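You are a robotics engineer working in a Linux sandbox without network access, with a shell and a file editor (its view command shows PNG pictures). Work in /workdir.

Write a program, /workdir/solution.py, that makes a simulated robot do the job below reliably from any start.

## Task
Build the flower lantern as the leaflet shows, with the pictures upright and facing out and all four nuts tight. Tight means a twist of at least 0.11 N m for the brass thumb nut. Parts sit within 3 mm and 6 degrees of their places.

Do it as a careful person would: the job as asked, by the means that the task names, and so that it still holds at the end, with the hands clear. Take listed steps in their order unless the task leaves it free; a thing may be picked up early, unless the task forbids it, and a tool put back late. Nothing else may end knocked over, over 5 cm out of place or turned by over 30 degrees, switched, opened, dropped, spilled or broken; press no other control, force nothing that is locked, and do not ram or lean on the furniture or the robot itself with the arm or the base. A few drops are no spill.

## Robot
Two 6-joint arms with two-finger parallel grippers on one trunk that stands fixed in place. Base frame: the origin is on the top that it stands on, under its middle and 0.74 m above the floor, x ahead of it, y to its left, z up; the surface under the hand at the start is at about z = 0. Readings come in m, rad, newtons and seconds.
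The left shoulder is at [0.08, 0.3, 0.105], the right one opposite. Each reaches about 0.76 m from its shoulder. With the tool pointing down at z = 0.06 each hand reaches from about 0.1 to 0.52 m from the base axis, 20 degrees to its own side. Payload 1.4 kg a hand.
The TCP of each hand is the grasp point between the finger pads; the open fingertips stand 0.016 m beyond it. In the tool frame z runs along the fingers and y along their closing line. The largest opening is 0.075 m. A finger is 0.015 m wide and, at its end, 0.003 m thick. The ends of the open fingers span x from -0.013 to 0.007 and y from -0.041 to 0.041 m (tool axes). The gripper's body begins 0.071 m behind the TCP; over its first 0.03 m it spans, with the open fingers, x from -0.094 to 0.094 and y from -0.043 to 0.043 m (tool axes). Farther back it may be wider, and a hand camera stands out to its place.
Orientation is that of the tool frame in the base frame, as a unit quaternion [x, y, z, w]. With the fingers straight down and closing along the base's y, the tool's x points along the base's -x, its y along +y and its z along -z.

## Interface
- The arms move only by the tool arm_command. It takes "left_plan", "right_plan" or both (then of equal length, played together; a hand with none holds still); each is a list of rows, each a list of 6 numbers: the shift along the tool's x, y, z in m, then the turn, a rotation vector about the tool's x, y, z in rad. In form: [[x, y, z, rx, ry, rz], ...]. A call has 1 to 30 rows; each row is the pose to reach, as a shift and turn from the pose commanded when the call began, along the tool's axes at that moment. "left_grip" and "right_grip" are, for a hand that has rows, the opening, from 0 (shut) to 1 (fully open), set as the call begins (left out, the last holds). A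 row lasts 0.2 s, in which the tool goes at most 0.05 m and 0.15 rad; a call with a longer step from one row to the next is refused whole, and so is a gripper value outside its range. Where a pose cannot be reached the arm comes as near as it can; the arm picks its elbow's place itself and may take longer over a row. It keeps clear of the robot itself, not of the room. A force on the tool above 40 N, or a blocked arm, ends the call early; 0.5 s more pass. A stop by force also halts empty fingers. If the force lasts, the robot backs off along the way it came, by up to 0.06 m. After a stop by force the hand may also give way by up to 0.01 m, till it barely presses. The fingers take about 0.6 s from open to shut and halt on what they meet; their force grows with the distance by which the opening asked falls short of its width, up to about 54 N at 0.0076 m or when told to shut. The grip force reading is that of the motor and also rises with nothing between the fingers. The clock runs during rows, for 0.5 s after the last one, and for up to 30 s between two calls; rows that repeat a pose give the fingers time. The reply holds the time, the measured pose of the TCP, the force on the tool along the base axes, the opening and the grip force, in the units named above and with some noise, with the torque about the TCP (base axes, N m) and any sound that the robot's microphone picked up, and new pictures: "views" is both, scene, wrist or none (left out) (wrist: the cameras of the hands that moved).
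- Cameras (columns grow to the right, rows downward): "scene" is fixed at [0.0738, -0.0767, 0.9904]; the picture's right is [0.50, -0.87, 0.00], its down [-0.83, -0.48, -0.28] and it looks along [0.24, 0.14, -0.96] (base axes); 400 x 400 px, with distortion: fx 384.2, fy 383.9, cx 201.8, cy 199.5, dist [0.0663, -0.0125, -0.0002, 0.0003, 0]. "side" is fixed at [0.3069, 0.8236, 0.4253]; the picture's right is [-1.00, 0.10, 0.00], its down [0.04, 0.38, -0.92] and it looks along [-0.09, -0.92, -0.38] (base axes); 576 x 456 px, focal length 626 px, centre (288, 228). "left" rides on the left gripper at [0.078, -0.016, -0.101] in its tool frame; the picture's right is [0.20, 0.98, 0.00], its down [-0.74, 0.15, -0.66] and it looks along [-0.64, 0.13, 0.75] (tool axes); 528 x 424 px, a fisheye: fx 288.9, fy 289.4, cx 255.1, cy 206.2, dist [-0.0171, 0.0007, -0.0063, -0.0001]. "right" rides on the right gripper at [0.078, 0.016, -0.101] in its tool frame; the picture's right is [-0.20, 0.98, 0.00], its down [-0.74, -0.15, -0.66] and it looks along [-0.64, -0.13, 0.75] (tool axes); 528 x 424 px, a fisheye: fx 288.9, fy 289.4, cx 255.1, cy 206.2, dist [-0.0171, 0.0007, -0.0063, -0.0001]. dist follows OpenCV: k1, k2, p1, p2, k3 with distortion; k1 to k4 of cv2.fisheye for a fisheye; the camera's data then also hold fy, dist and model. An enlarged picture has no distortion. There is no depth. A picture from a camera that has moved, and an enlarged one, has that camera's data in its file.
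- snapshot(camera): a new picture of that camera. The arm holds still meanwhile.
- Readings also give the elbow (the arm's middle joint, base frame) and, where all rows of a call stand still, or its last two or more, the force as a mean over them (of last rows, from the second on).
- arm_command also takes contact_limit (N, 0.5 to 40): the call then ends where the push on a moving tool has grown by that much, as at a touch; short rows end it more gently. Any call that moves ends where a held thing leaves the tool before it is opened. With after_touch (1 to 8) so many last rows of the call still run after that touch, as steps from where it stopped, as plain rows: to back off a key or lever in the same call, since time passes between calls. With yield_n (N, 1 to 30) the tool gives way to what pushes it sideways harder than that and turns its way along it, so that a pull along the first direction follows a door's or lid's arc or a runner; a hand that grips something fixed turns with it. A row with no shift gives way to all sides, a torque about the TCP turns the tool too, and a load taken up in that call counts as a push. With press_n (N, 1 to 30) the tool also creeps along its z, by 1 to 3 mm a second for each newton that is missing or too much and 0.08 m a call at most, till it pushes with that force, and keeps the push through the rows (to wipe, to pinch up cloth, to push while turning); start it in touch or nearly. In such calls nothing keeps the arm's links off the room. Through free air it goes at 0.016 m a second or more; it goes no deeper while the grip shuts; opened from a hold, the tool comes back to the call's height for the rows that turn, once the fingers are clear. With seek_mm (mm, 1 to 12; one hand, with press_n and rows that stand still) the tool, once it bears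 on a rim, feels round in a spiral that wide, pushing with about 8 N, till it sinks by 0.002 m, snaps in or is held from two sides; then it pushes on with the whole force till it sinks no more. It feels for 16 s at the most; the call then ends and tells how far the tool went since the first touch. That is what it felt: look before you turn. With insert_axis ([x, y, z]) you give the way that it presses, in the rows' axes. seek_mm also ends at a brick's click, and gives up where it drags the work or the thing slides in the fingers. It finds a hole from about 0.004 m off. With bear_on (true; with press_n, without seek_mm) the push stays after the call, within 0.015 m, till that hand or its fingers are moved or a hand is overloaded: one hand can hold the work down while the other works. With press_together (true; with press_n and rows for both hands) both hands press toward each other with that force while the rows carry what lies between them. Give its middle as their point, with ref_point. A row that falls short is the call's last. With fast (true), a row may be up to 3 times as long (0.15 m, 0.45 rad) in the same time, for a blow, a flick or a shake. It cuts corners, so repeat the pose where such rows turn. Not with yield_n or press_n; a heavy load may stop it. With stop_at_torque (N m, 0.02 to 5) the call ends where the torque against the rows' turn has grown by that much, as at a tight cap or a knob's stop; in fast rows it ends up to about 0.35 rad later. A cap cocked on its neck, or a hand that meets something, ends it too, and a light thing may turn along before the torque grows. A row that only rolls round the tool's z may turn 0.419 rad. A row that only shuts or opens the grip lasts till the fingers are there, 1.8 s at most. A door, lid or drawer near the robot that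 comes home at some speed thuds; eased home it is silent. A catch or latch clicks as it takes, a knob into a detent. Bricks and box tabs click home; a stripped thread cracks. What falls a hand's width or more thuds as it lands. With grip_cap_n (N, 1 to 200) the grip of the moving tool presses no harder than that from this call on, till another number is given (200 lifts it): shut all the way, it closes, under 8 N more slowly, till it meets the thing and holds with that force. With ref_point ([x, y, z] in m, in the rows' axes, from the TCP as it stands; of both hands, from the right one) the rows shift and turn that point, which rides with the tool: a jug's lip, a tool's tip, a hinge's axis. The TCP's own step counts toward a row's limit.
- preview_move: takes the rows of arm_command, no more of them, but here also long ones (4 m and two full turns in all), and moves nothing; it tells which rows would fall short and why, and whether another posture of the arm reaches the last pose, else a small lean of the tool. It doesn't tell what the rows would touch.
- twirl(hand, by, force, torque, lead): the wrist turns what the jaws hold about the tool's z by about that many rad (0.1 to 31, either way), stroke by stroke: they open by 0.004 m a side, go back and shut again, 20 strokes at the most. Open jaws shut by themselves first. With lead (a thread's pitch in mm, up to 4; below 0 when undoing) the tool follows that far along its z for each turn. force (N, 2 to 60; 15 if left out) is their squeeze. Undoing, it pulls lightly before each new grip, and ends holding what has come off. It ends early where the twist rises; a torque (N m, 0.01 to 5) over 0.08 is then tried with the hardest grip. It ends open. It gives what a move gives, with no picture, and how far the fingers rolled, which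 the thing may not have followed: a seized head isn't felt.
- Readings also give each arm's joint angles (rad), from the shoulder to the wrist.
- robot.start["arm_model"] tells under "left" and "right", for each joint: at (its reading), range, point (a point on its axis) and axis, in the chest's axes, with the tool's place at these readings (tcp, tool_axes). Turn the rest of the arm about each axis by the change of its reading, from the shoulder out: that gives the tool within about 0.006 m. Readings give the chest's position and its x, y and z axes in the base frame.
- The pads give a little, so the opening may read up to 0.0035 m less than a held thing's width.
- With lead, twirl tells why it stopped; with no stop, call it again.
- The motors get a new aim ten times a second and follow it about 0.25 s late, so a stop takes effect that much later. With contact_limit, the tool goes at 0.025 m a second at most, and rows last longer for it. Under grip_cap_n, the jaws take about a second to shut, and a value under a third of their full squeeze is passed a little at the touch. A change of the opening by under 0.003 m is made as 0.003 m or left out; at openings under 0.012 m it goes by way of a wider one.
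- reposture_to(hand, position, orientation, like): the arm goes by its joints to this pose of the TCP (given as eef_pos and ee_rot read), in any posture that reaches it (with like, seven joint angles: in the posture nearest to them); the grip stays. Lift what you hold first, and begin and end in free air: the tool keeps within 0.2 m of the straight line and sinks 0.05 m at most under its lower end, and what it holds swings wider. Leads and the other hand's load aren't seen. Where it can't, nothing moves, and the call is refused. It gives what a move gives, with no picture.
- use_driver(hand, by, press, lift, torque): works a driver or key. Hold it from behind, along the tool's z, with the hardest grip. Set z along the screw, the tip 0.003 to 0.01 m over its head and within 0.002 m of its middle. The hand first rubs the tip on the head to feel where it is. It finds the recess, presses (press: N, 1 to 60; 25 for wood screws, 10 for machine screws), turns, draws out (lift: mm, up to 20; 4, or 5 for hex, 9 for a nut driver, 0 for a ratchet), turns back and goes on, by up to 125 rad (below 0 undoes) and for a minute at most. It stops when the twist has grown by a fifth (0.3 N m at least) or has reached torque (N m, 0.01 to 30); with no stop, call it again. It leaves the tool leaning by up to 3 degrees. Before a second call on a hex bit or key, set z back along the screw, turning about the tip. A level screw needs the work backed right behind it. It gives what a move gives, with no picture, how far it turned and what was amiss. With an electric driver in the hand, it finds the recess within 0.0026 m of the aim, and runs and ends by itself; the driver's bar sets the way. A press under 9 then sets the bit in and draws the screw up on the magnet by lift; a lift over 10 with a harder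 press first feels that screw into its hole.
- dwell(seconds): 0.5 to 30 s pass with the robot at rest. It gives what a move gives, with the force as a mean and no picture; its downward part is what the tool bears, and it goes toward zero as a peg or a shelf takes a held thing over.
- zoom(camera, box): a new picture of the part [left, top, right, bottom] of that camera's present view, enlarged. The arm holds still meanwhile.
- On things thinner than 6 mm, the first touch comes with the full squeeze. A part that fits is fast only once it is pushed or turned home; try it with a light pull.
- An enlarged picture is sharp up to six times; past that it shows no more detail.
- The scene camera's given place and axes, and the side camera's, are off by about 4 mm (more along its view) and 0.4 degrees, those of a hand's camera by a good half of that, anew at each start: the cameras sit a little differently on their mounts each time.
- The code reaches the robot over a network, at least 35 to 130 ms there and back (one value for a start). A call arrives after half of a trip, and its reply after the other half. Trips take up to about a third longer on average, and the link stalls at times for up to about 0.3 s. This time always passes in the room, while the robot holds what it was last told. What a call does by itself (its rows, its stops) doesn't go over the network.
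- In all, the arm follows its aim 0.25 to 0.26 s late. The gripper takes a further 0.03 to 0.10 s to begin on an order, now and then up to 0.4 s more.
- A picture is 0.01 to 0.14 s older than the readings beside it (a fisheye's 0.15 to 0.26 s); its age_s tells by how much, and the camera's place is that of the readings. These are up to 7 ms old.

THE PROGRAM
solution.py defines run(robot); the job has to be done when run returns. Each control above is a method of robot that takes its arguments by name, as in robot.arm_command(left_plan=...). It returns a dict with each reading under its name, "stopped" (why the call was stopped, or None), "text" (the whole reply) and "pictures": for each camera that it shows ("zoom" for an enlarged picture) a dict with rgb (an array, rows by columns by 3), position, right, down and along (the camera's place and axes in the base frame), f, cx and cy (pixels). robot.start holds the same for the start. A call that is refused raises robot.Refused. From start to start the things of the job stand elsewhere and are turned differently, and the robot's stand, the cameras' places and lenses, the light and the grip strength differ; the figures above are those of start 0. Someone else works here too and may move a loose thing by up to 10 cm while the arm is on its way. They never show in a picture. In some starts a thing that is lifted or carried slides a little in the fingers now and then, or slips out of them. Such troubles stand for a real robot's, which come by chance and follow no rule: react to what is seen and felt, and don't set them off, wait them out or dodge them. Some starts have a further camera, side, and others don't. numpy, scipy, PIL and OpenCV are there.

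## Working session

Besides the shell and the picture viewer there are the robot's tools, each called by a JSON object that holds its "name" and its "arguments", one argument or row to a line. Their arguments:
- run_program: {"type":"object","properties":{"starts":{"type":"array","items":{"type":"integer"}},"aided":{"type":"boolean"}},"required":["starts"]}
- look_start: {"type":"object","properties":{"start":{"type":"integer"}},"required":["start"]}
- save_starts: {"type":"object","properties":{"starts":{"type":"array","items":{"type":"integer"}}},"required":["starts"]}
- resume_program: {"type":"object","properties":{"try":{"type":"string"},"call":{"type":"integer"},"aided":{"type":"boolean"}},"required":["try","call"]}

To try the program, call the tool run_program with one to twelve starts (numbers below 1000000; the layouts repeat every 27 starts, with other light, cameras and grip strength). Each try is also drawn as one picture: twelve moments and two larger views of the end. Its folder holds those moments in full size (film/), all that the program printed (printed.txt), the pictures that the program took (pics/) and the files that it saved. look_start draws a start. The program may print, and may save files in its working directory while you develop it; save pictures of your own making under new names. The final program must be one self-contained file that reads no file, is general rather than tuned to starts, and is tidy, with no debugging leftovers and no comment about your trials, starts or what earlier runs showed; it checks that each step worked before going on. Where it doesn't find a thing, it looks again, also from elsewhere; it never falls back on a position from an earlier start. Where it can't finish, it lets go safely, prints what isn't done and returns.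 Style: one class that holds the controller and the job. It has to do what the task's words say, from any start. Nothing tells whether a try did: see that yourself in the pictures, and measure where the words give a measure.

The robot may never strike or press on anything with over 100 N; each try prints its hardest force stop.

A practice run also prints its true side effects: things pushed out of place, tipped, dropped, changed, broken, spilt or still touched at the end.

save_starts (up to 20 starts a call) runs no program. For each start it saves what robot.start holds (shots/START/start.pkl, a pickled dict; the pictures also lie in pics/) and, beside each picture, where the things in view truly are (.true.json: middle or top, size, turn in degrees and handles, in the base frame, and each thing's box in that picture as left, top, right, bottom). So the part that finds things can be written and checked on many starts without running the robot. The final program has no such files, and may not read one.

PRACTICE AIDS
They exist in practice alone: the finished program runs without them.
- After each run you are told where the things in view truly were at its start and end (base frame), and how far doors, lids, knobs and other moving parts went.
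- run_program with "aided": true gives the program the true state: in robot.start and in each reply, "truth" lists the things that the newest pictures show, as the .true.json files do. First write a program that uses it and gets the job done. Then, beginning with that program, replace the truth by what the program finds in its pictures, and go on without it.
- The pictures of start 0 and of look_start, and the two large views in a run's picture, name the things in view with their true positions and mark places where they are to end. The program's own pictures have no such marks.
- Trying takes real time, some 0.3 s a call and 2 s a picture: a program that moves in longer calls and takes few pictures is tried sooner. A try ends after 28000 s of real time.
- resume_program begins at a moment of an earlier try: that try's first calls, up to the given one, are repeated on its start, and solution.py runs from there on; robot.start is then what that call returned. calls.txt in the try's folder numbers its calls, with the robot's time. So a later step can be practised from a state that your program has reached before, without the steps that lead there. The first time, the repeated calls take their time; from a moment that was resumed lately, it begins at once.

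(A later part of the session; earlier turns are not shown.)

```bash
cd /workdir/dev; wc -l p*.py *.py | sort -u | head -60; cat p0_head.py
```

```text
     6 show.py
     7 dm.py
     7 x7.py
    11 t5.py
    12 t7.py
    13 mont.py
    13 t11.py
    13 t15.py
    13 t6.py
    14 t1.py
    15 t10.py
    16 x5.py
    16 x6.py
    17 t9.py
    18 e2.py
    18 t13.py
    20 x2.py
    21 t14.py
    22 t12.py
    23 e1.py
    24 truth.py
    28 t8.py
    28 x4.py
    29 pic.py
    30 t3.py
    31 x3.py
    32 cal2.py
    32 e3.py
    34 cal.py
    34 t2.py
    37 off.py
    37 p7_top.py
    37 x1.py
    38 xh.py
    43 t4.py
    48 basic.py
    51 kin.py
    52 mock.py
    68 vis1.py
    77 vis0.py
    80 dbg.py
   115 p3_look.py
   172 p4_plan.py
   229 p1_arm.py
   245 p2_see.py
   302 p5_job.py
   373 p0_head.py
  4103 total
"""Builds the flower lantern: candle, posts, panels, top frame, nuts, roof.

The arms' readings are degrees off, so each hand camera is located on the grid of the cutting mat, and an
error model of each arm is learnt from that as the job goes on. Parts are located by fitting their edges in
enlarged pictures. All poses are 4 x 4 matrices in the base frame; a part's origin is the middle of its foot.
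"""
import functools
import itertools
import time
from types import SimpleNamespace as Record

import cv2
import numpy as np
from scipy import ndimage
from scipy.sparse.csgraph import dijkstra
from scipy.spatial import ConvexHull, KDTree
from scipy.spatial.transform import Rotation

MM, DEG = 1e-3, np.pi / 180
X, Y, Z = np.eye(3)
HANDS = {"left": 1.0, "right": -1.0}

# The arm: shoulder, link lengths, joint ranges, and the gripper's offset from its roll axis.
FOOT, SHOULDER = np.array([0.06, 0.3, 0.105]), 0.02
UPPER, FORE, BEND = 0.264, np.hypot(0.245, 0.06), np.arctan2(0.06, 0.245)
WRIST, TOOL = 0.074, np.array([0.044, 0.0, 0.1662])
Q_MIN = np.array([-2.583, -1.5359, 0.48, -1.5359, 0.0349, -2.0595])
Q_MAX = np.array([3.019, 2.0595, 3.0543, 1.5359, 3.1067, 2.0595])
LEVERS = np.array([0.45, 0.45, 0.35, 0.25, 0.2, 0.13])
FULL_OPENING, FINGER_END, ROOM = 0.075, 0.016, 0.012
STICTION, BACKLASH = np.array([4.0, 3.5, 4.0, 5.0, 4.0, 4.0]) * 1e-3, 0.05 * DEG
STIFFNESS = np.array([80.0, 80.0, 75.0, 12.0, 7.0, 5.0])

# An arm's error model, with the expected size of each term: the pose of its foot, each joint's offset, gain,
# backlash and passing play, the sag of the three pitch joints, and the pose of its camera on the mount.
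FOOT_ERROR, OFFSET, GAIN, LASH, PLAY, SAG, MOUNT = [slice(a, b) for a, b in itertools.pairwise((0, 6, 12, 18, 24, 30, 33, 39))]
ERROR_SIZES = np.repeat([7 * MM, 0.7 * DEG, 1.8 * DEG, 0.007, 0.08 * DEG, 0.06 * DEG, 0.02, 2.5 * MM, 0.3 * DEG],
                        [3, 3, 6, 6, 6, 6, 3, 3, 3])
PARKED = np.array([-1.2, -0.5, 1.6, 1.4, np.pi / 2, 0.0])
Q_USUAL = np.array([0.0, 0.1, 1.5, 1.2, 1.57, 0.0])

# The mat, and the lines of its grid that are printed half a millimetre off the pitch.
MAT_HALF, MAT_TOP, PITCH = np.array([0.14, 0.30]), 0.009, 0.02
LEAFLET_GAP, LEAFLET_LEAN = 0.015, 30 * DEG
ODD_LINES = ([-1, 6], [-14, -13, -1, 1, 3, 8, 13, 14])

# The kit.
BASE, PLATE, POCKET, POCKET_FLOOR, RECESS, RECESS_FLOOR = 0.13, 0.0219, 0.0192, 0.016, 0.0201, 0.0165
SPAN, ROD, THREAD, ROD_TOP = 0.09, 0.00235, 0.118, 0.135
POST, POST_H, GROOVE, CORE, BORE = 0.018, 0.102, 0.0044, 0.01, 0.003
PANEL, PANEL_T, PANEL_H = 0.079, 0.0031, 0.095
FRAME, FRAME_T, WINDOW, HOLE = 0.1201, 0.0079, 0.056, 0.00315
NUT, NUT_H, NUT_FLAT, NUT_CH, NUT_BORE, COLLAR, COLLAR_H = 0.0091, 0.014, 0.00795, 0.013, 0.00275, 0.005, 0.004
NUT_MIDDLE, NUT_START, THREAD_PITCH = 0.0084, 0.005, 0.0008
CANDLE, CANDLE_H = 0.0191, 0.0412
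ROOF, LIP, LIP_H, EAVES, KNOB, KNOB_FOOT, ROOF_H = 0.0657, 0.054, 0.006, 0.0096, 0.008, 0.029, 0.041


def turn(vector):
    return cv2.Rodrigues(np.array(vector, float))[0]


def pose(position=(0, 0, 0), rotation=None):
    matrix = np.eye(4)
    matrix[:3, 3] = position
    if rotation is not None:
        matrix[:3, :3] = turn(rotation) if np.ndim(rotation) == 1 else rotation
    return matrix


def spin(axis, angles):
    """Turns about the x, y or z axis (0, 1, 2), one for each angle."""
    i, j = (axis + 1) % 3, (axis + 2) % 3
    matrix = np.tile(np.eye(4), (*np.shape(angles), 1, 1))
    matrix[..., i, i] = matrix[..., j, j] = np.cos(angles)
    matrix[..., j, i], matrix[..., i, j] = np.sin(angles), -np.sin(angles)
    return matrix


def leaning(position, heading, lean):
    """The tool with its fingers down, leaning toward a heading; its camera is then behind it."""
    return pose(position) @ spin(2, heading) @ spin(1, np.pi - lean)


def inverse(a):
    return np.linalg.inv(a)


def place(a, points):
    return np.asarray(points, float) @ a[:3, :3].T + a[:3, 3]


def nudge(a, step):
    """Shifts a pose and turns it about its own origin, both along the base axes."""
    return pose(a[:3, 3] + step[:3], turn(step[3:]) @ a[:3, :3])


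def gap(a, b):
    """The step that nudges pose a onto pose b."""
    return np.r_[b[:3, 3] - a[:3, 3], Rotation.from_matrix(b[:3, :3] @ a[:3, :3].T).as_rotvec()]


def line(a, b, shift=0.01, angle=0.1):
    """The poses on the straight way from a to b, a left out, at most a shift and an angle apart."""
    step = gap(a, b)
    count = int(max(np.linalg.norm(step[:3]) / shift, np.linalg.norm(step[3:]) / angle)) + 1
    return np.array([nudge(a, step * (i + 1) / count) for i in range(count)])


def unit(v):
    return v / (np.linalg.norm(v, axis=-1, keepdims=True) + 1e-12)


def wrap(angle, period=2 * np.pi):
    return (angle + period / 2) % period - period / 2


def yaw_of(a):
    return np.arctan2(a[1, 0] - a[0, 1], a[0, 0] + a[1, 1])


def tilt_of(a):
    return np.arccos(np.clip(a[2, 2], -1, 1))


def level(a):
    return pose(a[:3, 3], Z * yaw_of(a))


def spread(shift, angle, axes=None):
    """The covariance of a pose from standard deviations along and about the given axes."""
    axes = np.kron(np.eye(2), np.eye(3) if axes is None else axes[:3, :3])
    return axes @ np.diag(np.r_[np.ones(3) * shift, np.ones(3) * angle] ** 2) @ axes.T


def flat(shift, angle):
    """The covariance of the pose of something that stands level at a known height."""
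    return spread([shift, shift, 0.15 * MM], [0.06 * DEG, 0.06 * DEG, angle])


def carried(cov, arm):
    """The covariance of a pose that rides, at the end of a lever arm, on a pose with the given covariance."""
    lever = np.eye(6)
    lever[:3, 3:] = np.cross(arm, np.eye(3))
    return lever @ cov @ lever.T


def square(side, at=(0, 0), other=None):
    return np.array([[1, 1], [-1, 1], [-1, -1], [1, -1]]) * [side / 2, (other or side) / 2] + at


def circle(radius, at=(0, 0), count=24):
    angles = np.arange(count) * 2 * np.pi / count
    return np.c_[np.cos(angles), np.sin(angles)] * radius + at


def prism(polygon, z0, z1):
    return np.array([[*corner, z] for corner in polygon for z in (z0, z1)])


def solid(corners):
    """The planes of the convex hull of some corners."""
    return np.unique(ConvexHull(corners).equations.round(6), axis=0)


def dots(corners, spacing=0.005):
    """Points all over the convex hull of some corners."""
    points = []
    for a, b, c in corners[ConvexHull(corners).simplices]:
        a, b, c = min((a, b, c), (b, c, a), (c, a, b), key=lambda t: np.linalg.norm(t[1] - t[2]))
        u, v = [np.linspace(0, 1, int(np.linalg.norm(d) / spacing * 2) + 2) for d in (b - a, c - b)]
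        points.append((a + u[:, None, None] * (b - a + v[:, None] * (c - b))).reshape(-1, 3))
    points = np.concatenate(points)
    points = points[np.argsort(-np.linalg.norm(points - corners.mean(0), axis=1))]
    return points[np.unique(np.round(points / spacing), axis=0, return_index=True)[1]]


def body(bodies, **more):
    """A rigid body made of convex solids, each given by its corners."""
    return Record(corners=np.concatenate(bodies), solids=[solid(corners) for corners in bodies],
                  dots=np.concatenate([dots(corners) for corners in bodies]), **more)


def edge(a, b, face_a, face_b, rounding=0.0, spacing=0.004):
    """Samples of an edge between two faces: point, tangent, both normals and the rounding radius."""
    a, b = np.array(a, float), np.array(b, float)
    count = int(np.linalg.norm(b - a) / spacing + 0.37) + 1
    return [np.r_[a + (b - a) * (i + 0.5) / count, unit(b - a), face_a, face_b, rounding] for i in range(count)]


def rim(polygon, z, face=Z, wall=True, rounding=0.0, spacing=0.004):
    """The edges between a level face and a wall; where one of them is left out, they show with the other."""
    rows = []
    for a, b in zip(polygon, np.roll(polygon, -1, axis=0)):
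        side = unit(np.cross([*(b - a), 0], Z))
        rows += edge([*a, z], [*b, z], side if face is None else face, side if wall else face, rounding, spacing)
    return rows


def block(polygon, z0, z1, rounding=0.0, spacing=0.004):
    """All edges of an upright prism."""
    rows = rim(polygon, z1, Z, True, rounding, spacing) + rim(polygon, z0, -Z, True, rounding, spacing)
    for a, b, c in zip(np.roll(polygon, 1, axis=0), polygon, np.roll(polygon, -1, axis=0)):
        sides = unit(np.cross([[*(b - a), 0], [*(c - b), 0]], Z))
        rows += edge([*b, z0], [*b, z1], *sides, rounding, spacing)
    return rows


def barrel(radius, z0, z1, at=(0, 0), spacing=0.004):
    """The two outlines of an upright cylinder: its axis, rounded by its radius."""
    return [row for side in (1, -1) for row in edge([*at, z0], [*at, z1], 0 * Z, side * Z, radius, spacing)]


def kit_shapes():
    """For each kind of part: its edge samples and the convex solids that it fills."""
    rods = square(SPAN)
    base = block(square(BASE), 0, PLATE, 0.4 * MM, 0.008) + rim(circle(RECESS), PLATE, wall=False, spacing=1)
    for at in rods:
        base += rim(square(POCKET, at), PLATE, wall=False, spacing=0.006)
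        base += barrel(ROD, THREAD + MM, ROD_TOP - 2 * MM, at, 0.002) + barrel(ROD, PLATE + 0.01, THREAD, at, 0.012)
        base += rim(circle(ROD - MM, at, 8), ROD_TOP, wall=False)

    post = rim(circle(BORE, count=12), POST_H, wall=False)
    far, near, core = POST / 2, GROOVE / 2, CORE / 2
    for quarter in range(4):
        r = turn(Z * quarter * np.pi / 2)
        u, v = r[:, 0], r[:, 1]
        post += edge(far * (u + v), far * (u + v) + POST_H * Z, u, v, 0.5 * MM, 0.006)
        for side in (v, -v):
            lip, corner = far * u + near * side, far * (u + side)
            post += edge(lip, lip + POST_H * Z, u, u, 0.0, 0.01)
            post += edge(lip, corner, u, -Z, 0.5 * MM, 0.002)
            post += edge(lip + POST_H * Z, corner + POST_H * Z, u, Z, 0.5 * MM, 0.002)
            post += edge(lip + POST_H * Z, core * u + near * side + POST_H * Z, Z, Z, 0.0, 0.003)
        post += edge(core * u - near * v + POST_H * Z, core * u + near * v + POST_H * Z, Z, Z, 0.0, 0.003)

    frame = block(square(FRAME), 0, FRAME_T, 0.4 * MM, 0.006) + rim(square(WINDOW), FRAME_T, wall=False, spacing=0.006)
    for at in rods:
        frame += rim(circle(HOLE, at, 12), FRAME_T, wall=False)
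    arm, width = (FRAME + WINDOW) / 4, (FRAME - WINDOW) / 2
    bars = [square(width, (s * arm, 0), FRAME) for s in (1, -1)] + [square(FRAME, (0, s * arm), width) for s in (1, -1)]

    nut = rim(circle(NUT_FLAT), NUT_H, wall=False) + rim(circle(NUT_BORE, count=16), NUT_H, wall=False)
    nut += rim(circle(NUT - 0.1 * MM), NUT_CH, None) + rim(circle(NUT), COLLAR_H, -Z)
    nut += barrel(NUT + 0.1 * MM, COLLAR_H, NUT_CH, spacing=0.0015)
    nut += rim(circle(NUT_BORE, count=16), 0, -Z, wall=False) + rim(circle(COLLAR), 0, -Z) + barrel(COLLAR, 0, COLLAR_H, spacing=0.0015)

    candle = rim(circle(CANDLE, count=32), CANDLE_H, rounding=1.5 * MM) + rim(circle(CANDLE, count=32), 0, -Z, rounding=MM)
    candle += barrel(CANDLE, 0.003, CANDLE_H - 0.003, spacing=0.003)

    roof = rim(square(ROOF), EAVES, rounding=0.4 * MM) + rim(square(ROOF), LIP_H, -Z, rounding=0.4 * MM)
    roof += rim(circle(KNOB), ROOF_H, rounding=1.5 * MM) + barrel(KNOB, KNOB_FOOT + MM, ROOF_H - 2 * MM, spacing=0.0015)

    sheet = square(PANEL, other=PANEL_T)
    panel = block(sheet, 0, PANEL_H, 0.2 * MM)
    for end, (z, face) in itertools.product((1, -1), ((0, -Z), (PANEL_H, Z))):
        panel += edge([end * PANEL / 2, -MM, z], [end * PANEL / 2, MM, z], end * X, face, 0.2 * MM, 0.14 * MM)
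    parts = dict(
        base=(base, [prism(square(BASE), 0, PLATE)] + [prism(circle(ROD, at, 6), PLATE, ROD_TOP) for at in rods]),
        post=(post, [prism(square(POST), 0, POST_H)]),
        panel=(panel, [prism(sheet, 0, PANEL_H)]),
        frame=(frame, [prism(bar, 0, FRAME_T) for bar in bars]),
        nut=(nut, [prism(circle(NUT, count=12), COLLAR_H, NUT_H), prism(circle(COLLAR, count=8), 0, COLLAR_H)]),
        candle=(candle, [prism(circle(CANDLE, count=10), 0, CANDLE_H), prism(square(0.008), CANDLE_H, 0.061)]),
        roof=(roof, [np.r_[prism(square(ROOF), LIP_H, EAVES), prism(square(LIP), 0, MM), prism(square(0.02), 0.02, 0.023)],
                     prism(circle(KNOB, count=8), 0.023, ROOF_H)]))
    parts["stand"] = (block(square(0.1, other=0.02), 0, 0.012), [prism(square(0.1, other=0.02), 0, 0.012)])
    parts["peg"] = (barrel(0.002, 0, 0.01), [prism(circle(0.003, count=4), 0, 0.012)])
    rails = [square(0.008, (s * SPAN / 2, 0), 0.14) for s in (1, -1)]
    parts["rails"] = (rim(rails[0], 0.009) + rim(rails[1], 0.009), [prism(rail, 0, 0.0085) for rail in rails])
    return {kind: body(bodies, edges=np.array(rows)) for kind, (rows, bodies) in parts.items()}


@functools.lru_cache(maxsize=None)
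def gripper_shape(side, opening_mm):
    """The hand in its tool frame: the fingers' ends, their roots, rail, motors, camera and strut."""
    def slab(x0, x1, y0, y1, z):
        return [[x, y, z] for x in (x0, x1) for y in (y0, y1)]

    half, eye = opening_mm / 2, -18 * side
    ends = [slab(-5.5, 7, s * half, s * (half + 2.5), 16) + slab(-33, 7, s * half, s * (half + 6.5), -12) for s in (1, -1)]
    roots = [end[4:] + slab(-96, 8, s * (half + 1), s * (half + 24), -50) + slab(-96, 8, s * half, s * (half + 25), -69)
             for s, end in zip((1, -1), ends)]
    rest = [slab(-97, 8, -38, 38, -58) + slab(-97, 8, -43, 43, -72) + slab(-97, 8, -43, 43, -86),
            np.r_[prism(circle(31, (-44, 0), 8), -140, -86), slab(-93, -70, -25, 25, -108)],
            prism(circle(88, (-44, 0), 8), -230, -136),
            slab(70, 104, eye - 15, eye + 15, -112) + slab(86, 90, eye - 15, eye + 15, -129) + slab(84, 94, eye - 15, eye + 15, -95),
            slab(-14, -13, -6, 6, -117) + slab(-14, -13, -6, 6, -127) + slab(75, 76, eye - 5, eye + 5, -108) + slab(75, 76, eye - 5, eye + 5, -118)]
    bodies = [np.array(corners) * MM for corners in ends + roots + rest]
    return Record(corners=np.concatenate(bodies), solids=[solid(corners) for corners in bodies])


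SHAPES = kit_shapes()
MAT_SPOTS = np.array([[x, y, 0] for x in np.arange(-0.13, 0.135, 0.02) for y in np.arange(-0.29, 0.295, 0.02)])
MAT_EDGES = np.array(rim(square(2 * MAT_HALF[0], other=2 * MAT_HALF[1]), 0, spacing=0.008))
POLE = dots(np.r_[prism(circle(0.05, (-0.005, 0), 8), 0, 0.05), prism(circle(0.03, (-0.08, 0), 8), 0.35, 0.4)], 0.015)


def resting(kind, tilt):
    """A part's pose when it is tilted about its y axis and rests on the level z = 0, its bulk over the origin."""
    corners = SHAPES[kind].corners
    at = spin(1, tilt) @ pose(-Z * (NUT_MIDDLE if kind == "nut" else corners[:, 2].mean()))
    return pose(-Z * place(at, corners)[:, 2].min()) @ at


def grasp(spot, heading, lean, lowest):
    """The tool's pose that pinches over a spot, with the lowest corner of its fingertips at a given height."""
    tool = leaning([*spot, 0], heading, lean) @ pose([0.001, 0, -0.011])
    return pose(Z * (lowest - place(tool, [[0.007, 0, FINGER_END], [-0.0055, 0, FINGER_END]])[:, 2].min())) @ tool


def centred(in_hand, planned):
    """A thing's pose in the tool frame once the fingers have centred it and squared it up."""
    pivot = pose(Z * 0.005)
    return pivot @ nudge(np.eye(4), gap(np.eye(4), inverse(pivot) @ in_hand @ planned @ pivot) * [1, 0, 1, 0, 1, 0]) @ inverse(planned @ pivot)


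def handling(width, force, symmetry, rise, gates, play, spots, headings, leans, best_lean, tips, rest=0.0, room=ROOM):
    """How a kind of part is held and put in place.

    symmetry: how many turns leave it looking the same; rise: how far the fingers must rise to be clear of it;
    gates: the heights over its seat at which it enters something; play: how far off it may be there;
    rest: how high over its seat it comes to rest by itself; room: how much wider the fingers open to take it.
    """
    options = list(itertools.product(spots, headings, leans, tips))
    return Record(width=width, force=force, turns=spin(2, np.arange(symmetry) * 2 * np.pi / symmetry),
                  rise=rise, gates=gates, play=play, drop=gates[0] + 0.009, rest=rest, gape=width + room,
                  grasps=np.array([grasp(spot, heading * DEG, lean * DEG, tip) for spot, heading, lean, tip in options]),
                  costs=np.array([abs(lean - best_lean) / 20 + 0.3 * (spots.index(spot) > 0) + 0.3 * tips.index(tip)
                                  for spot, _, lean, tip in options]))


COUNTS = dict(base=1, candle=1, post=4, panel=4, frame=1, nut=4, roof=1)
MIDDLE, BAR = [(0, 0)], (FRAME + WINDOW) / 4
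HANDLING = dict(
    candle=handling(2 * CANDLE, 20, 24, 0.05, [PLATE - RECESS_FLOOR], MM, MIDDLE, [0], range(0, 50, 5), 15, [0.022, 0.03]),
    post=handling(POST, 30, 4, 0.052, [ROD_TOP - POCKET_FLOOR, PLATE - POCKET_FLOOR], MM, MIDDLE, [0], range(5, 60, 5), 15, [0.06, 0.072]),
    panel=handling(PANEL_T, 40, 1, 0.04, [POCKET_FLOOR + POST_H - PLATE], 0.6 * MM,
                   MIDDLE + [(0.012, 0), (-0.012, 0)], [0, 180], range(-45, 60, 5), 15, [0.072, 0.06], room=0.022),
    frame=handling((FRAME - WINDOW) / 2, 50, 4, 0.03, [ROD_TOP - POCKET_FLOOR - POST_H], MM,
                   [(0, BAR)], [0, 180], range(0, 45, 5), 5, [-0.004]),
    nut=handling(2 * NUT, 25, 24, 0.03, [ROD_TOP - POCKET_FLOOR - POST_H - FRAME_T], 0.6 * MM,
                  MIDDLE, [0], range(-20, 50, 5), 10, [0.003], NUT_START),
    roof=handling(2 * KNOB, 40, 4, 0.03, [LIP_H], MM, MIDDLE, range(0, 90, 15), range(0, 45, 5), 10, [0.027]))

# A thing counts as seen where this share of its edges is met.
SEEN = 0.45

# A nut is tight from 0.11 N m. The twist felt at the wrist also holds the friction of wrist and thread.
TWIST_AIM, TWIST_ENOUGH = 0.235, 0.185


class Trouble(Exception):
    """A step that did not work out."""


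class LanternBuilder:
    """The controller of both arms, and the job."""

    def __init__(self, robot):
        self.robot, self.rng = robot, np.random.default_rng(0)
        self.mat, self.things, self.base = None, [], None
        self.stopped, self.working, self.steered = None, None, False
        self.arms = {}
        for name, side in HANDS.items():
            lens = self.make_view(name, robot.start["pictures"][name])
            self.arms[name] = Record(name=name, side=side, lens=lens, q=None, lash=np.zeros(6), bias=np.zeros(6),
                                     error=np.zeros(len(ERROR_SIZES)), cov=np.diag(ERROR_SIZES ** 2),
                                     anchored=False, looks=0, held=None, in_hand=None, width=FULL_OPENING)
        self.take_readings(robot.start)
        for arm in self.arms.values():
            arm.command, arm.mount = arm.read, inverse(arm.read) @ arm.lens.read
```

```bash
cd /workdir/dev; cat p1_arm.py
```

```text
    # ------------------------------------------------------------------ kinematics and the arms' errors

    @staticmethod
    def forward(arm, q):
        """The tool's poses for joint angles."""
        q, s = np.moveaxis(q, -1, 0), arm.side
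        return (pose(FOOT * [1, s, 1]) @ spin(2, -s * q[0]) @ pose(X * SHOULDER) @ spin(1, q[1]) @ pose(Z * UPPER)
                @ spin(1, q[2] - BEND) @ pose(Z * FORE) @ spin(1, q[3] + BEND) @ pose(Z * WRIST)
                @ spin(0, -s * (q[4] - np.pi / 2)) @ spin(2, -s * q[5]) @ pose(TOOL))

    @staticmethod
    def joints(arm, tools):
        """The joint angles for tool poses; beyond the arm's reach, the elbow's is out of range."""
        s = arm.side
        x, y, z = np.moveaxis(tools[..., :3, 3] - tools[..., :3, :3] @ TOOL - FOOT * [1, s, 1], -1, 0)
        swing = np.arctan2(y, x)
        rest = spin(2, -swing) @ tools
        pitch, sway = np.arctan2(rest[..., 0, 2], rest[..., 2, 2]) % (2 * np.pi), -np.arcsin(np.clip(rest[..., 1, 2], -1, 1))
        rest = spin(0, -sway) @ spin(1, -pitch) @ rest
        out, up = np.hypot(x, y) - SHOULDER - WRIST * np.sin(pitch), z - WRIST * np.cos(pitch)
        elbow = np.arccos(np.clip((out ** 2 + up ** 2 - UPPER ** 2 - FORE ** 2) / (2 * UPPER * FORE), -1, 1))
        shoulder = np.arctan2(out, up) - np.arctan2(FORE * np.sin(elbow), UPPER + FORE * np.cos(elbow))
        elbow = elbow + BEND
        return np.stack([-s * swing, shoulder, elbow, pitch - shoulder - elbow, np.pi / 2 - s * sway,
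                         -s * np.arctan2(rest[..., 1, 0], rest[..., 0, 0])], -1)

    @staticmethod
    def slack(q):
        return np.minimum(q - Q_MIN, Q_MAX - q).min(-1)

    @staticmethod
    def joint_error(arm, q, error):
        pitches = np.cumsum(q[..., 1:4], -1) - [0, BEND, 0]
        levers = np.cumsum((np.sin(pitches) * [UPPER, FORE, 0.15])[..., ::-1], -1)[..., ::-1]
        total = error[OFFSET] + error[GAIN] * (q - Q_USUAL) + error[LASH] * arm.lash + error[PLAY]
        total[..., 1:4] += error[SAG] * (levers - [0.3, 0.27, 0.03])
        return total

    @staticmethod
    def foot_error(arm, error):
        foot = FOOT * [1, arm.side, 1]
        return pose(foot + error[FOOT_ERROR][:3], error[FOOT_ERROR][3:]) @ pose(-foot)

    def tool(self, arm, q=None, error=None):
        """Where the tool truly is, now or at other readings."""
        q, error = arm.q if q is None else q, arm.error if error is None else error
        return self.foot_error(arm, error) @ self.forward(arm, q + self.joint_error(arm, q, error))

    def eye(self, arm, error=None):
        """Where a hand's camera truly is."""
        error = arm.error if error is None else error
        return self.tool(arm, error=error) @ arm.mount @ pose(error[MOUNT][:3], error[MOUNT][3:])

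    def aim(self, arm, tools):
        """The readings at which the tool truly has these poses."""
        q = self.joints(arm, inverse(self.foot_error(arm, arm.error)) @ tools)
        return q - self.joint_error(arm, q - self.joint_error(arm, q, arm.error), arm.error)

    def eye_slope(self, arm):
        eye = self.eye(arm)
        return np.array([gap(eye, self.eye(arm, arm.error + step)) for step in 1e-5 * np.eye(len(arm.error))]).T / 1e-5

    def eye_cov(self, arm):
        slope = self.eye_slope(arm)
        return slope @ arm.cov @ slope.T

    def learn(self, arm, eye, information):
        """Updates an arm's error model with a measured pose of its camera (an iterated Kalman step)."""
        before, noise = arm.error, inverse(information + np.eye(6)) + spread(0.05 * MM, 0.02 * DEG)
        for _ in range(2):
            slope = self.eye_slope(arm)
            gain = arm.cov @ slope.T @ inverse(slope @ arm.cov @ slope.T + noise)
            arm.error = before + gain @ (gap(self.eye(arm), eye) + slope @ (arm.error - before))
        cov = arm.cov - gain @ slope @ arm.cov
        arm.cov = (cov + cov.T) / 2

    def set_reading(self, arm, read):
        """Takes a new reading of the tool; the joints' play is forgotten as they move."""
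        arm.read, q = read, self.joints(arm, read)
        if arm.q is not None:
            keep = np.ones(len(arm.error))
            keep[PLAY] = np.exp(-np.maximum(abs(q - arm.q) - 0.001, 0) / 0.15 - 0.002)
            arm.error = arm.error * keep
            arm.cov = arm.cov * np.outer(keep, keep) + np.diag((1 - keep ** 2) * ERROR_SIZES ** 2)
            arm.lash = np.clip(arm.lash + (q - arm.q) / np.maximum(-arm.error[LASH], BACKLASH), -1, 1)
        arm.q = q

    # ------------------------------------------------------------------ moving

    def take_readings(self, reply):
        self.stopped = reply.get("stopped")
        for name, arm in self.arms.items():
            self.set_reading(arm, pose(reply[name + "_eef_pos"], Rotation.from_quat(reply[name + "_ee_rot"]).as_matrix()))
            arm.opening, arm.force, arm.torque = (np.array(reply[f"{name}_{key}"]) for key in ("opening", "contact_force", "torque"))

    def send(self, arm, reads, width=None, **options):
        """Commands a row of poses, given as readings. Returns whether the robot went through with them."""
        if width is not None:
            arm.width = min(width, FULL_OPENING)
            options[arm.name + "_grip"] = arm.width / FULL_OPENING
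        for first in range(0, len(reads), 30):
            steps = inverse(arm.command) @ reads[first:first + 30]
            rows = np.c_[steps[:, :3, 3], Rotation.from_matrix(steps[:, :3, :3]).as_rotvec()]
            self.take_readings(self.robot.arm_command(**{arm.name + "_plan": rows.tolist()}, **options))
            if self.stopped:
                arm.command, arm.bias = arm.read, np.zeros(6)
                return False
            arm.command = reads[first:first + 30][-1]
        return True

    def follow(self, arm, corners, stride=0.045, hold=1, **options):
        """Moves along straight lines between joint angles, in rows no longer than a stride."""
        path, most = [self.joints(arm, arm.command)], 0.435 if options.get("fast") else 0.135
        for corner in corners:
            count = 1
            while True:
                leg = np.linspace(path[-1], corner, count + 1)
                reads = self.forward(arm, leg)
                turns = Rotation.from_matrix(reads[:-1, :3, :3].transpose(0, 2, 1) @ reads[1:, :3, :3]).magnitude()
                longest = max(np.linalg.norm(np.diff(reads[:, :3, 3], axis=0), axis=1).max() / stride, turns.max() / most)
                if longest <= 1:
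                    break
                count = max(count + 1, int(count * longest))
            path += list(leg[1:])
        return self.send(arm, self.forward(arm, np.array(path[1:] + path[-1:] * hold)), **options)

    def glide(self, arm, *targets, stride=0.015, lead=1.0, **options):
        """Moves the tool along straight lines, leading each joint by what its backlash and friction hold back."""
        stops = [self.tool(arm), *targets]
        path = self.aim(arm, np.concatenate([line(a, b, stride, 0.11) for a, b in itertools.pairwise(stops)]))
        if self.slack(path).min() < -0.004:
            raise Trouble("a pose is out of reach")
        way = np.tanh((np.diff(np.r_[[arm.q], path], axis=0) * (len(path) / 0.0015)) ** 3)
        arm.goal = path[-1] + (arm.lash - way[-1]) * arm.error[LASH]
        path += (arm.lash - way) * arm.error[LASH] + lead * STICTION * way + arm.bias
        return self.follow(arm, np.clip(path, Q_MIN, Q_MAX), **options)

    def settle(self, arm, target, within, points=((0, 0, 0),), axes=np.eye(4), tries=10):
        """Repeats a move till some points of the tool frame are where they should be, within a length along each axis."""
        for attempt in range(tries):
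            off = (place(self.tool(arm), points) - place(target, points)) @ axes[:3, :3]
            if np.linalg.norm(off / within, axis=1).max() < 1 + attempt / tries:
                return
            self.glide(arm, target, lead=0.6, hold=0)
            arm.bias = np.clip(arm.bias + 0.3 * np.clip(arm.goal - arm.q, -0.005, 0.005), -0.02, 0.02)

    def grip(self, arm, width, force=200, rows=2):
        """Opens or shuts the fingers where they are."""
        self.send(arm, np.array([arm.command] * rows), width, grip_cap_n=force)

    # ------------------------------------------------------------------ keeping clear

    def floor(self, points):
        """The height of the mat, or of the bare top, under some points."""
        return MAT_TOP * (abs(place(inverse(self.mat), points)[..., :2]) < MAT_HALF).all(-1)

    def obstacles(self, skip=()):
        """Points on everything that stands in the way."""
        clouds = [place(thing.pose, thing.shape.dots) for thing in self.things
                  if thing.state != "held" and not any(thing is other for other in skip)]
        return np.concatenate(clouds + [POLE])

    def clearance(self, parts, cloud, floor=True):
        """The least distance of shapes, each at a row of poses, from a cloud of points, the floor and the leaflet."""
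        least = 0.03
        for shape, poses in parts:
            corners = shape.corners @ poses[:, :3, :3].transpose(0, 2, 1) + poses[:, None, :3, 3]
            on_mat = place(inverse(self.mat), corners)
            over = (abs(on_mat[..., :2]) < MAT_HALF + 0.003).all(-1)
            leaflet = (MAT_HALF[0] + LEAFLET_GAP - on_mat[..., 0]) * np.cos(LEAFLET_LEAN) + corners[..., 2] * np.sin(LEAFLET_LEAN)
            least = min(least, leaflet.min(), (corners[..., 2] - over * MAT_TOP).min() + (0.002 if floor else 0.03))
            for at, low, high in zip(poses, corners.min(1) - least, corners.max(1) + least):
                near = cloud[((cloud > low) & (cloud < high)).all(1)]
                if len(near):
                    local = np.c_[(near - at[:3, 3]) @ at[:3, :3], np.ones(len(near))].T
                    least = min(least, *((planes @ local).max(0).min() for planes in shape.solids))
                if least < 0:
                    return least
        return least

    def hand_clearance(self, arm, tools, cloud, width=None):
        """The clearance of a hand at a row of poses, with what it holds unless another opening is given."""
        parts = [(gripper_shape(arm.side, round((arm.opening if width is None else width) / MM)), tools)]
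        if arm.held and width is None:
            parts.append((arm.held.shape, tools @ arm.in_hand))
        return self.clearance(parts, cloud)

    def route(self, arm, goal, width):
        """The corners of the shortest way to some joint angles through a roadmap, keeping clear of everything."""
        ends, cloud = np.array([arm.q, goal]), self.obstacles()
        heights = np.array([0.02, 0.04, 0.07, 0.1, 0.14, 0.2])
        raised = self.aim(arm, np.concatenate([pose(Z * height) @ self.tool(arm, ends) for height in heights]))
        swung = np.concatenate([ends - np.eye(6)[1] * height / 0.33 for height in heights])
        scattered = np.repeat(swung, 8, axis=0) + self.rng.normal(size=(8 * len(swung), 6)) * [0.12, 0.1, 0.15, 0.2, 0.15, 0.2]
        between = np.r_[raised, swung, scattered]
        between = np.r_[ends, between[self.slack(between) > 0.01]]
        room = np.array([self.hand_clearance(arm, self.tool(arm, q)[None], cloud, width) for q in between])
        for margin in (0.014, 0.005):
            nodes = between[np.r_[True, True, room[2:] > margin]]
            enough = np.r_[np.minimum(room[:2] - 0.001, margin), np.full(len(nodes) - 2, margin)]
            lengths, free = np.linalg.norm((nodes[:, None] - nodes) * LEVERS, axis=2) + 0.02, set()

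            def is_free(i, j):
                tools = self.tool(arm, np.linspace(nodes[i], nodes[j], int(lengths[i, j] / 0.008)))
                return all(self.hand_clearance(arm, tools[k::6], cloud, width) >= min(enough[i], enough[j])
                           for k in (3, 0, 5, 2, 4, 1) if k < len(tools))

            for _ in range(400):
                before, way = dijkstra(lengths, indices=1, return_predecessors=True)[1], [0]
                if before[0] < 0:
                    break
                while way[-1] != 1:
                    way.append(before[way[-1]])
                for i, j in itertools.pairwise(way):
                    if (i, j) not in free and not is_free(i, j):
                        lengths[i, j] = lengths[j, i] = 0
                        break
                    free.add((i, j))
                else:
                    return nodes[way[1:]]
        raise Trouble(f"the {arm.name} hand finds no free way")

    def travel(self, arm, target, width=None):
        """Goes to a pose round everything that stands in the way."""
        goal = self.aim(arm, target)
        if self.slack(goal) < 0:
            raise Trouble("a pose is out of reach")
        if not self.follow(arm, self.route(arm, goal, width) + arm.bias, width=width):
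            raise Trouble(f"the {arm.name} hand was stopped on its way")
```

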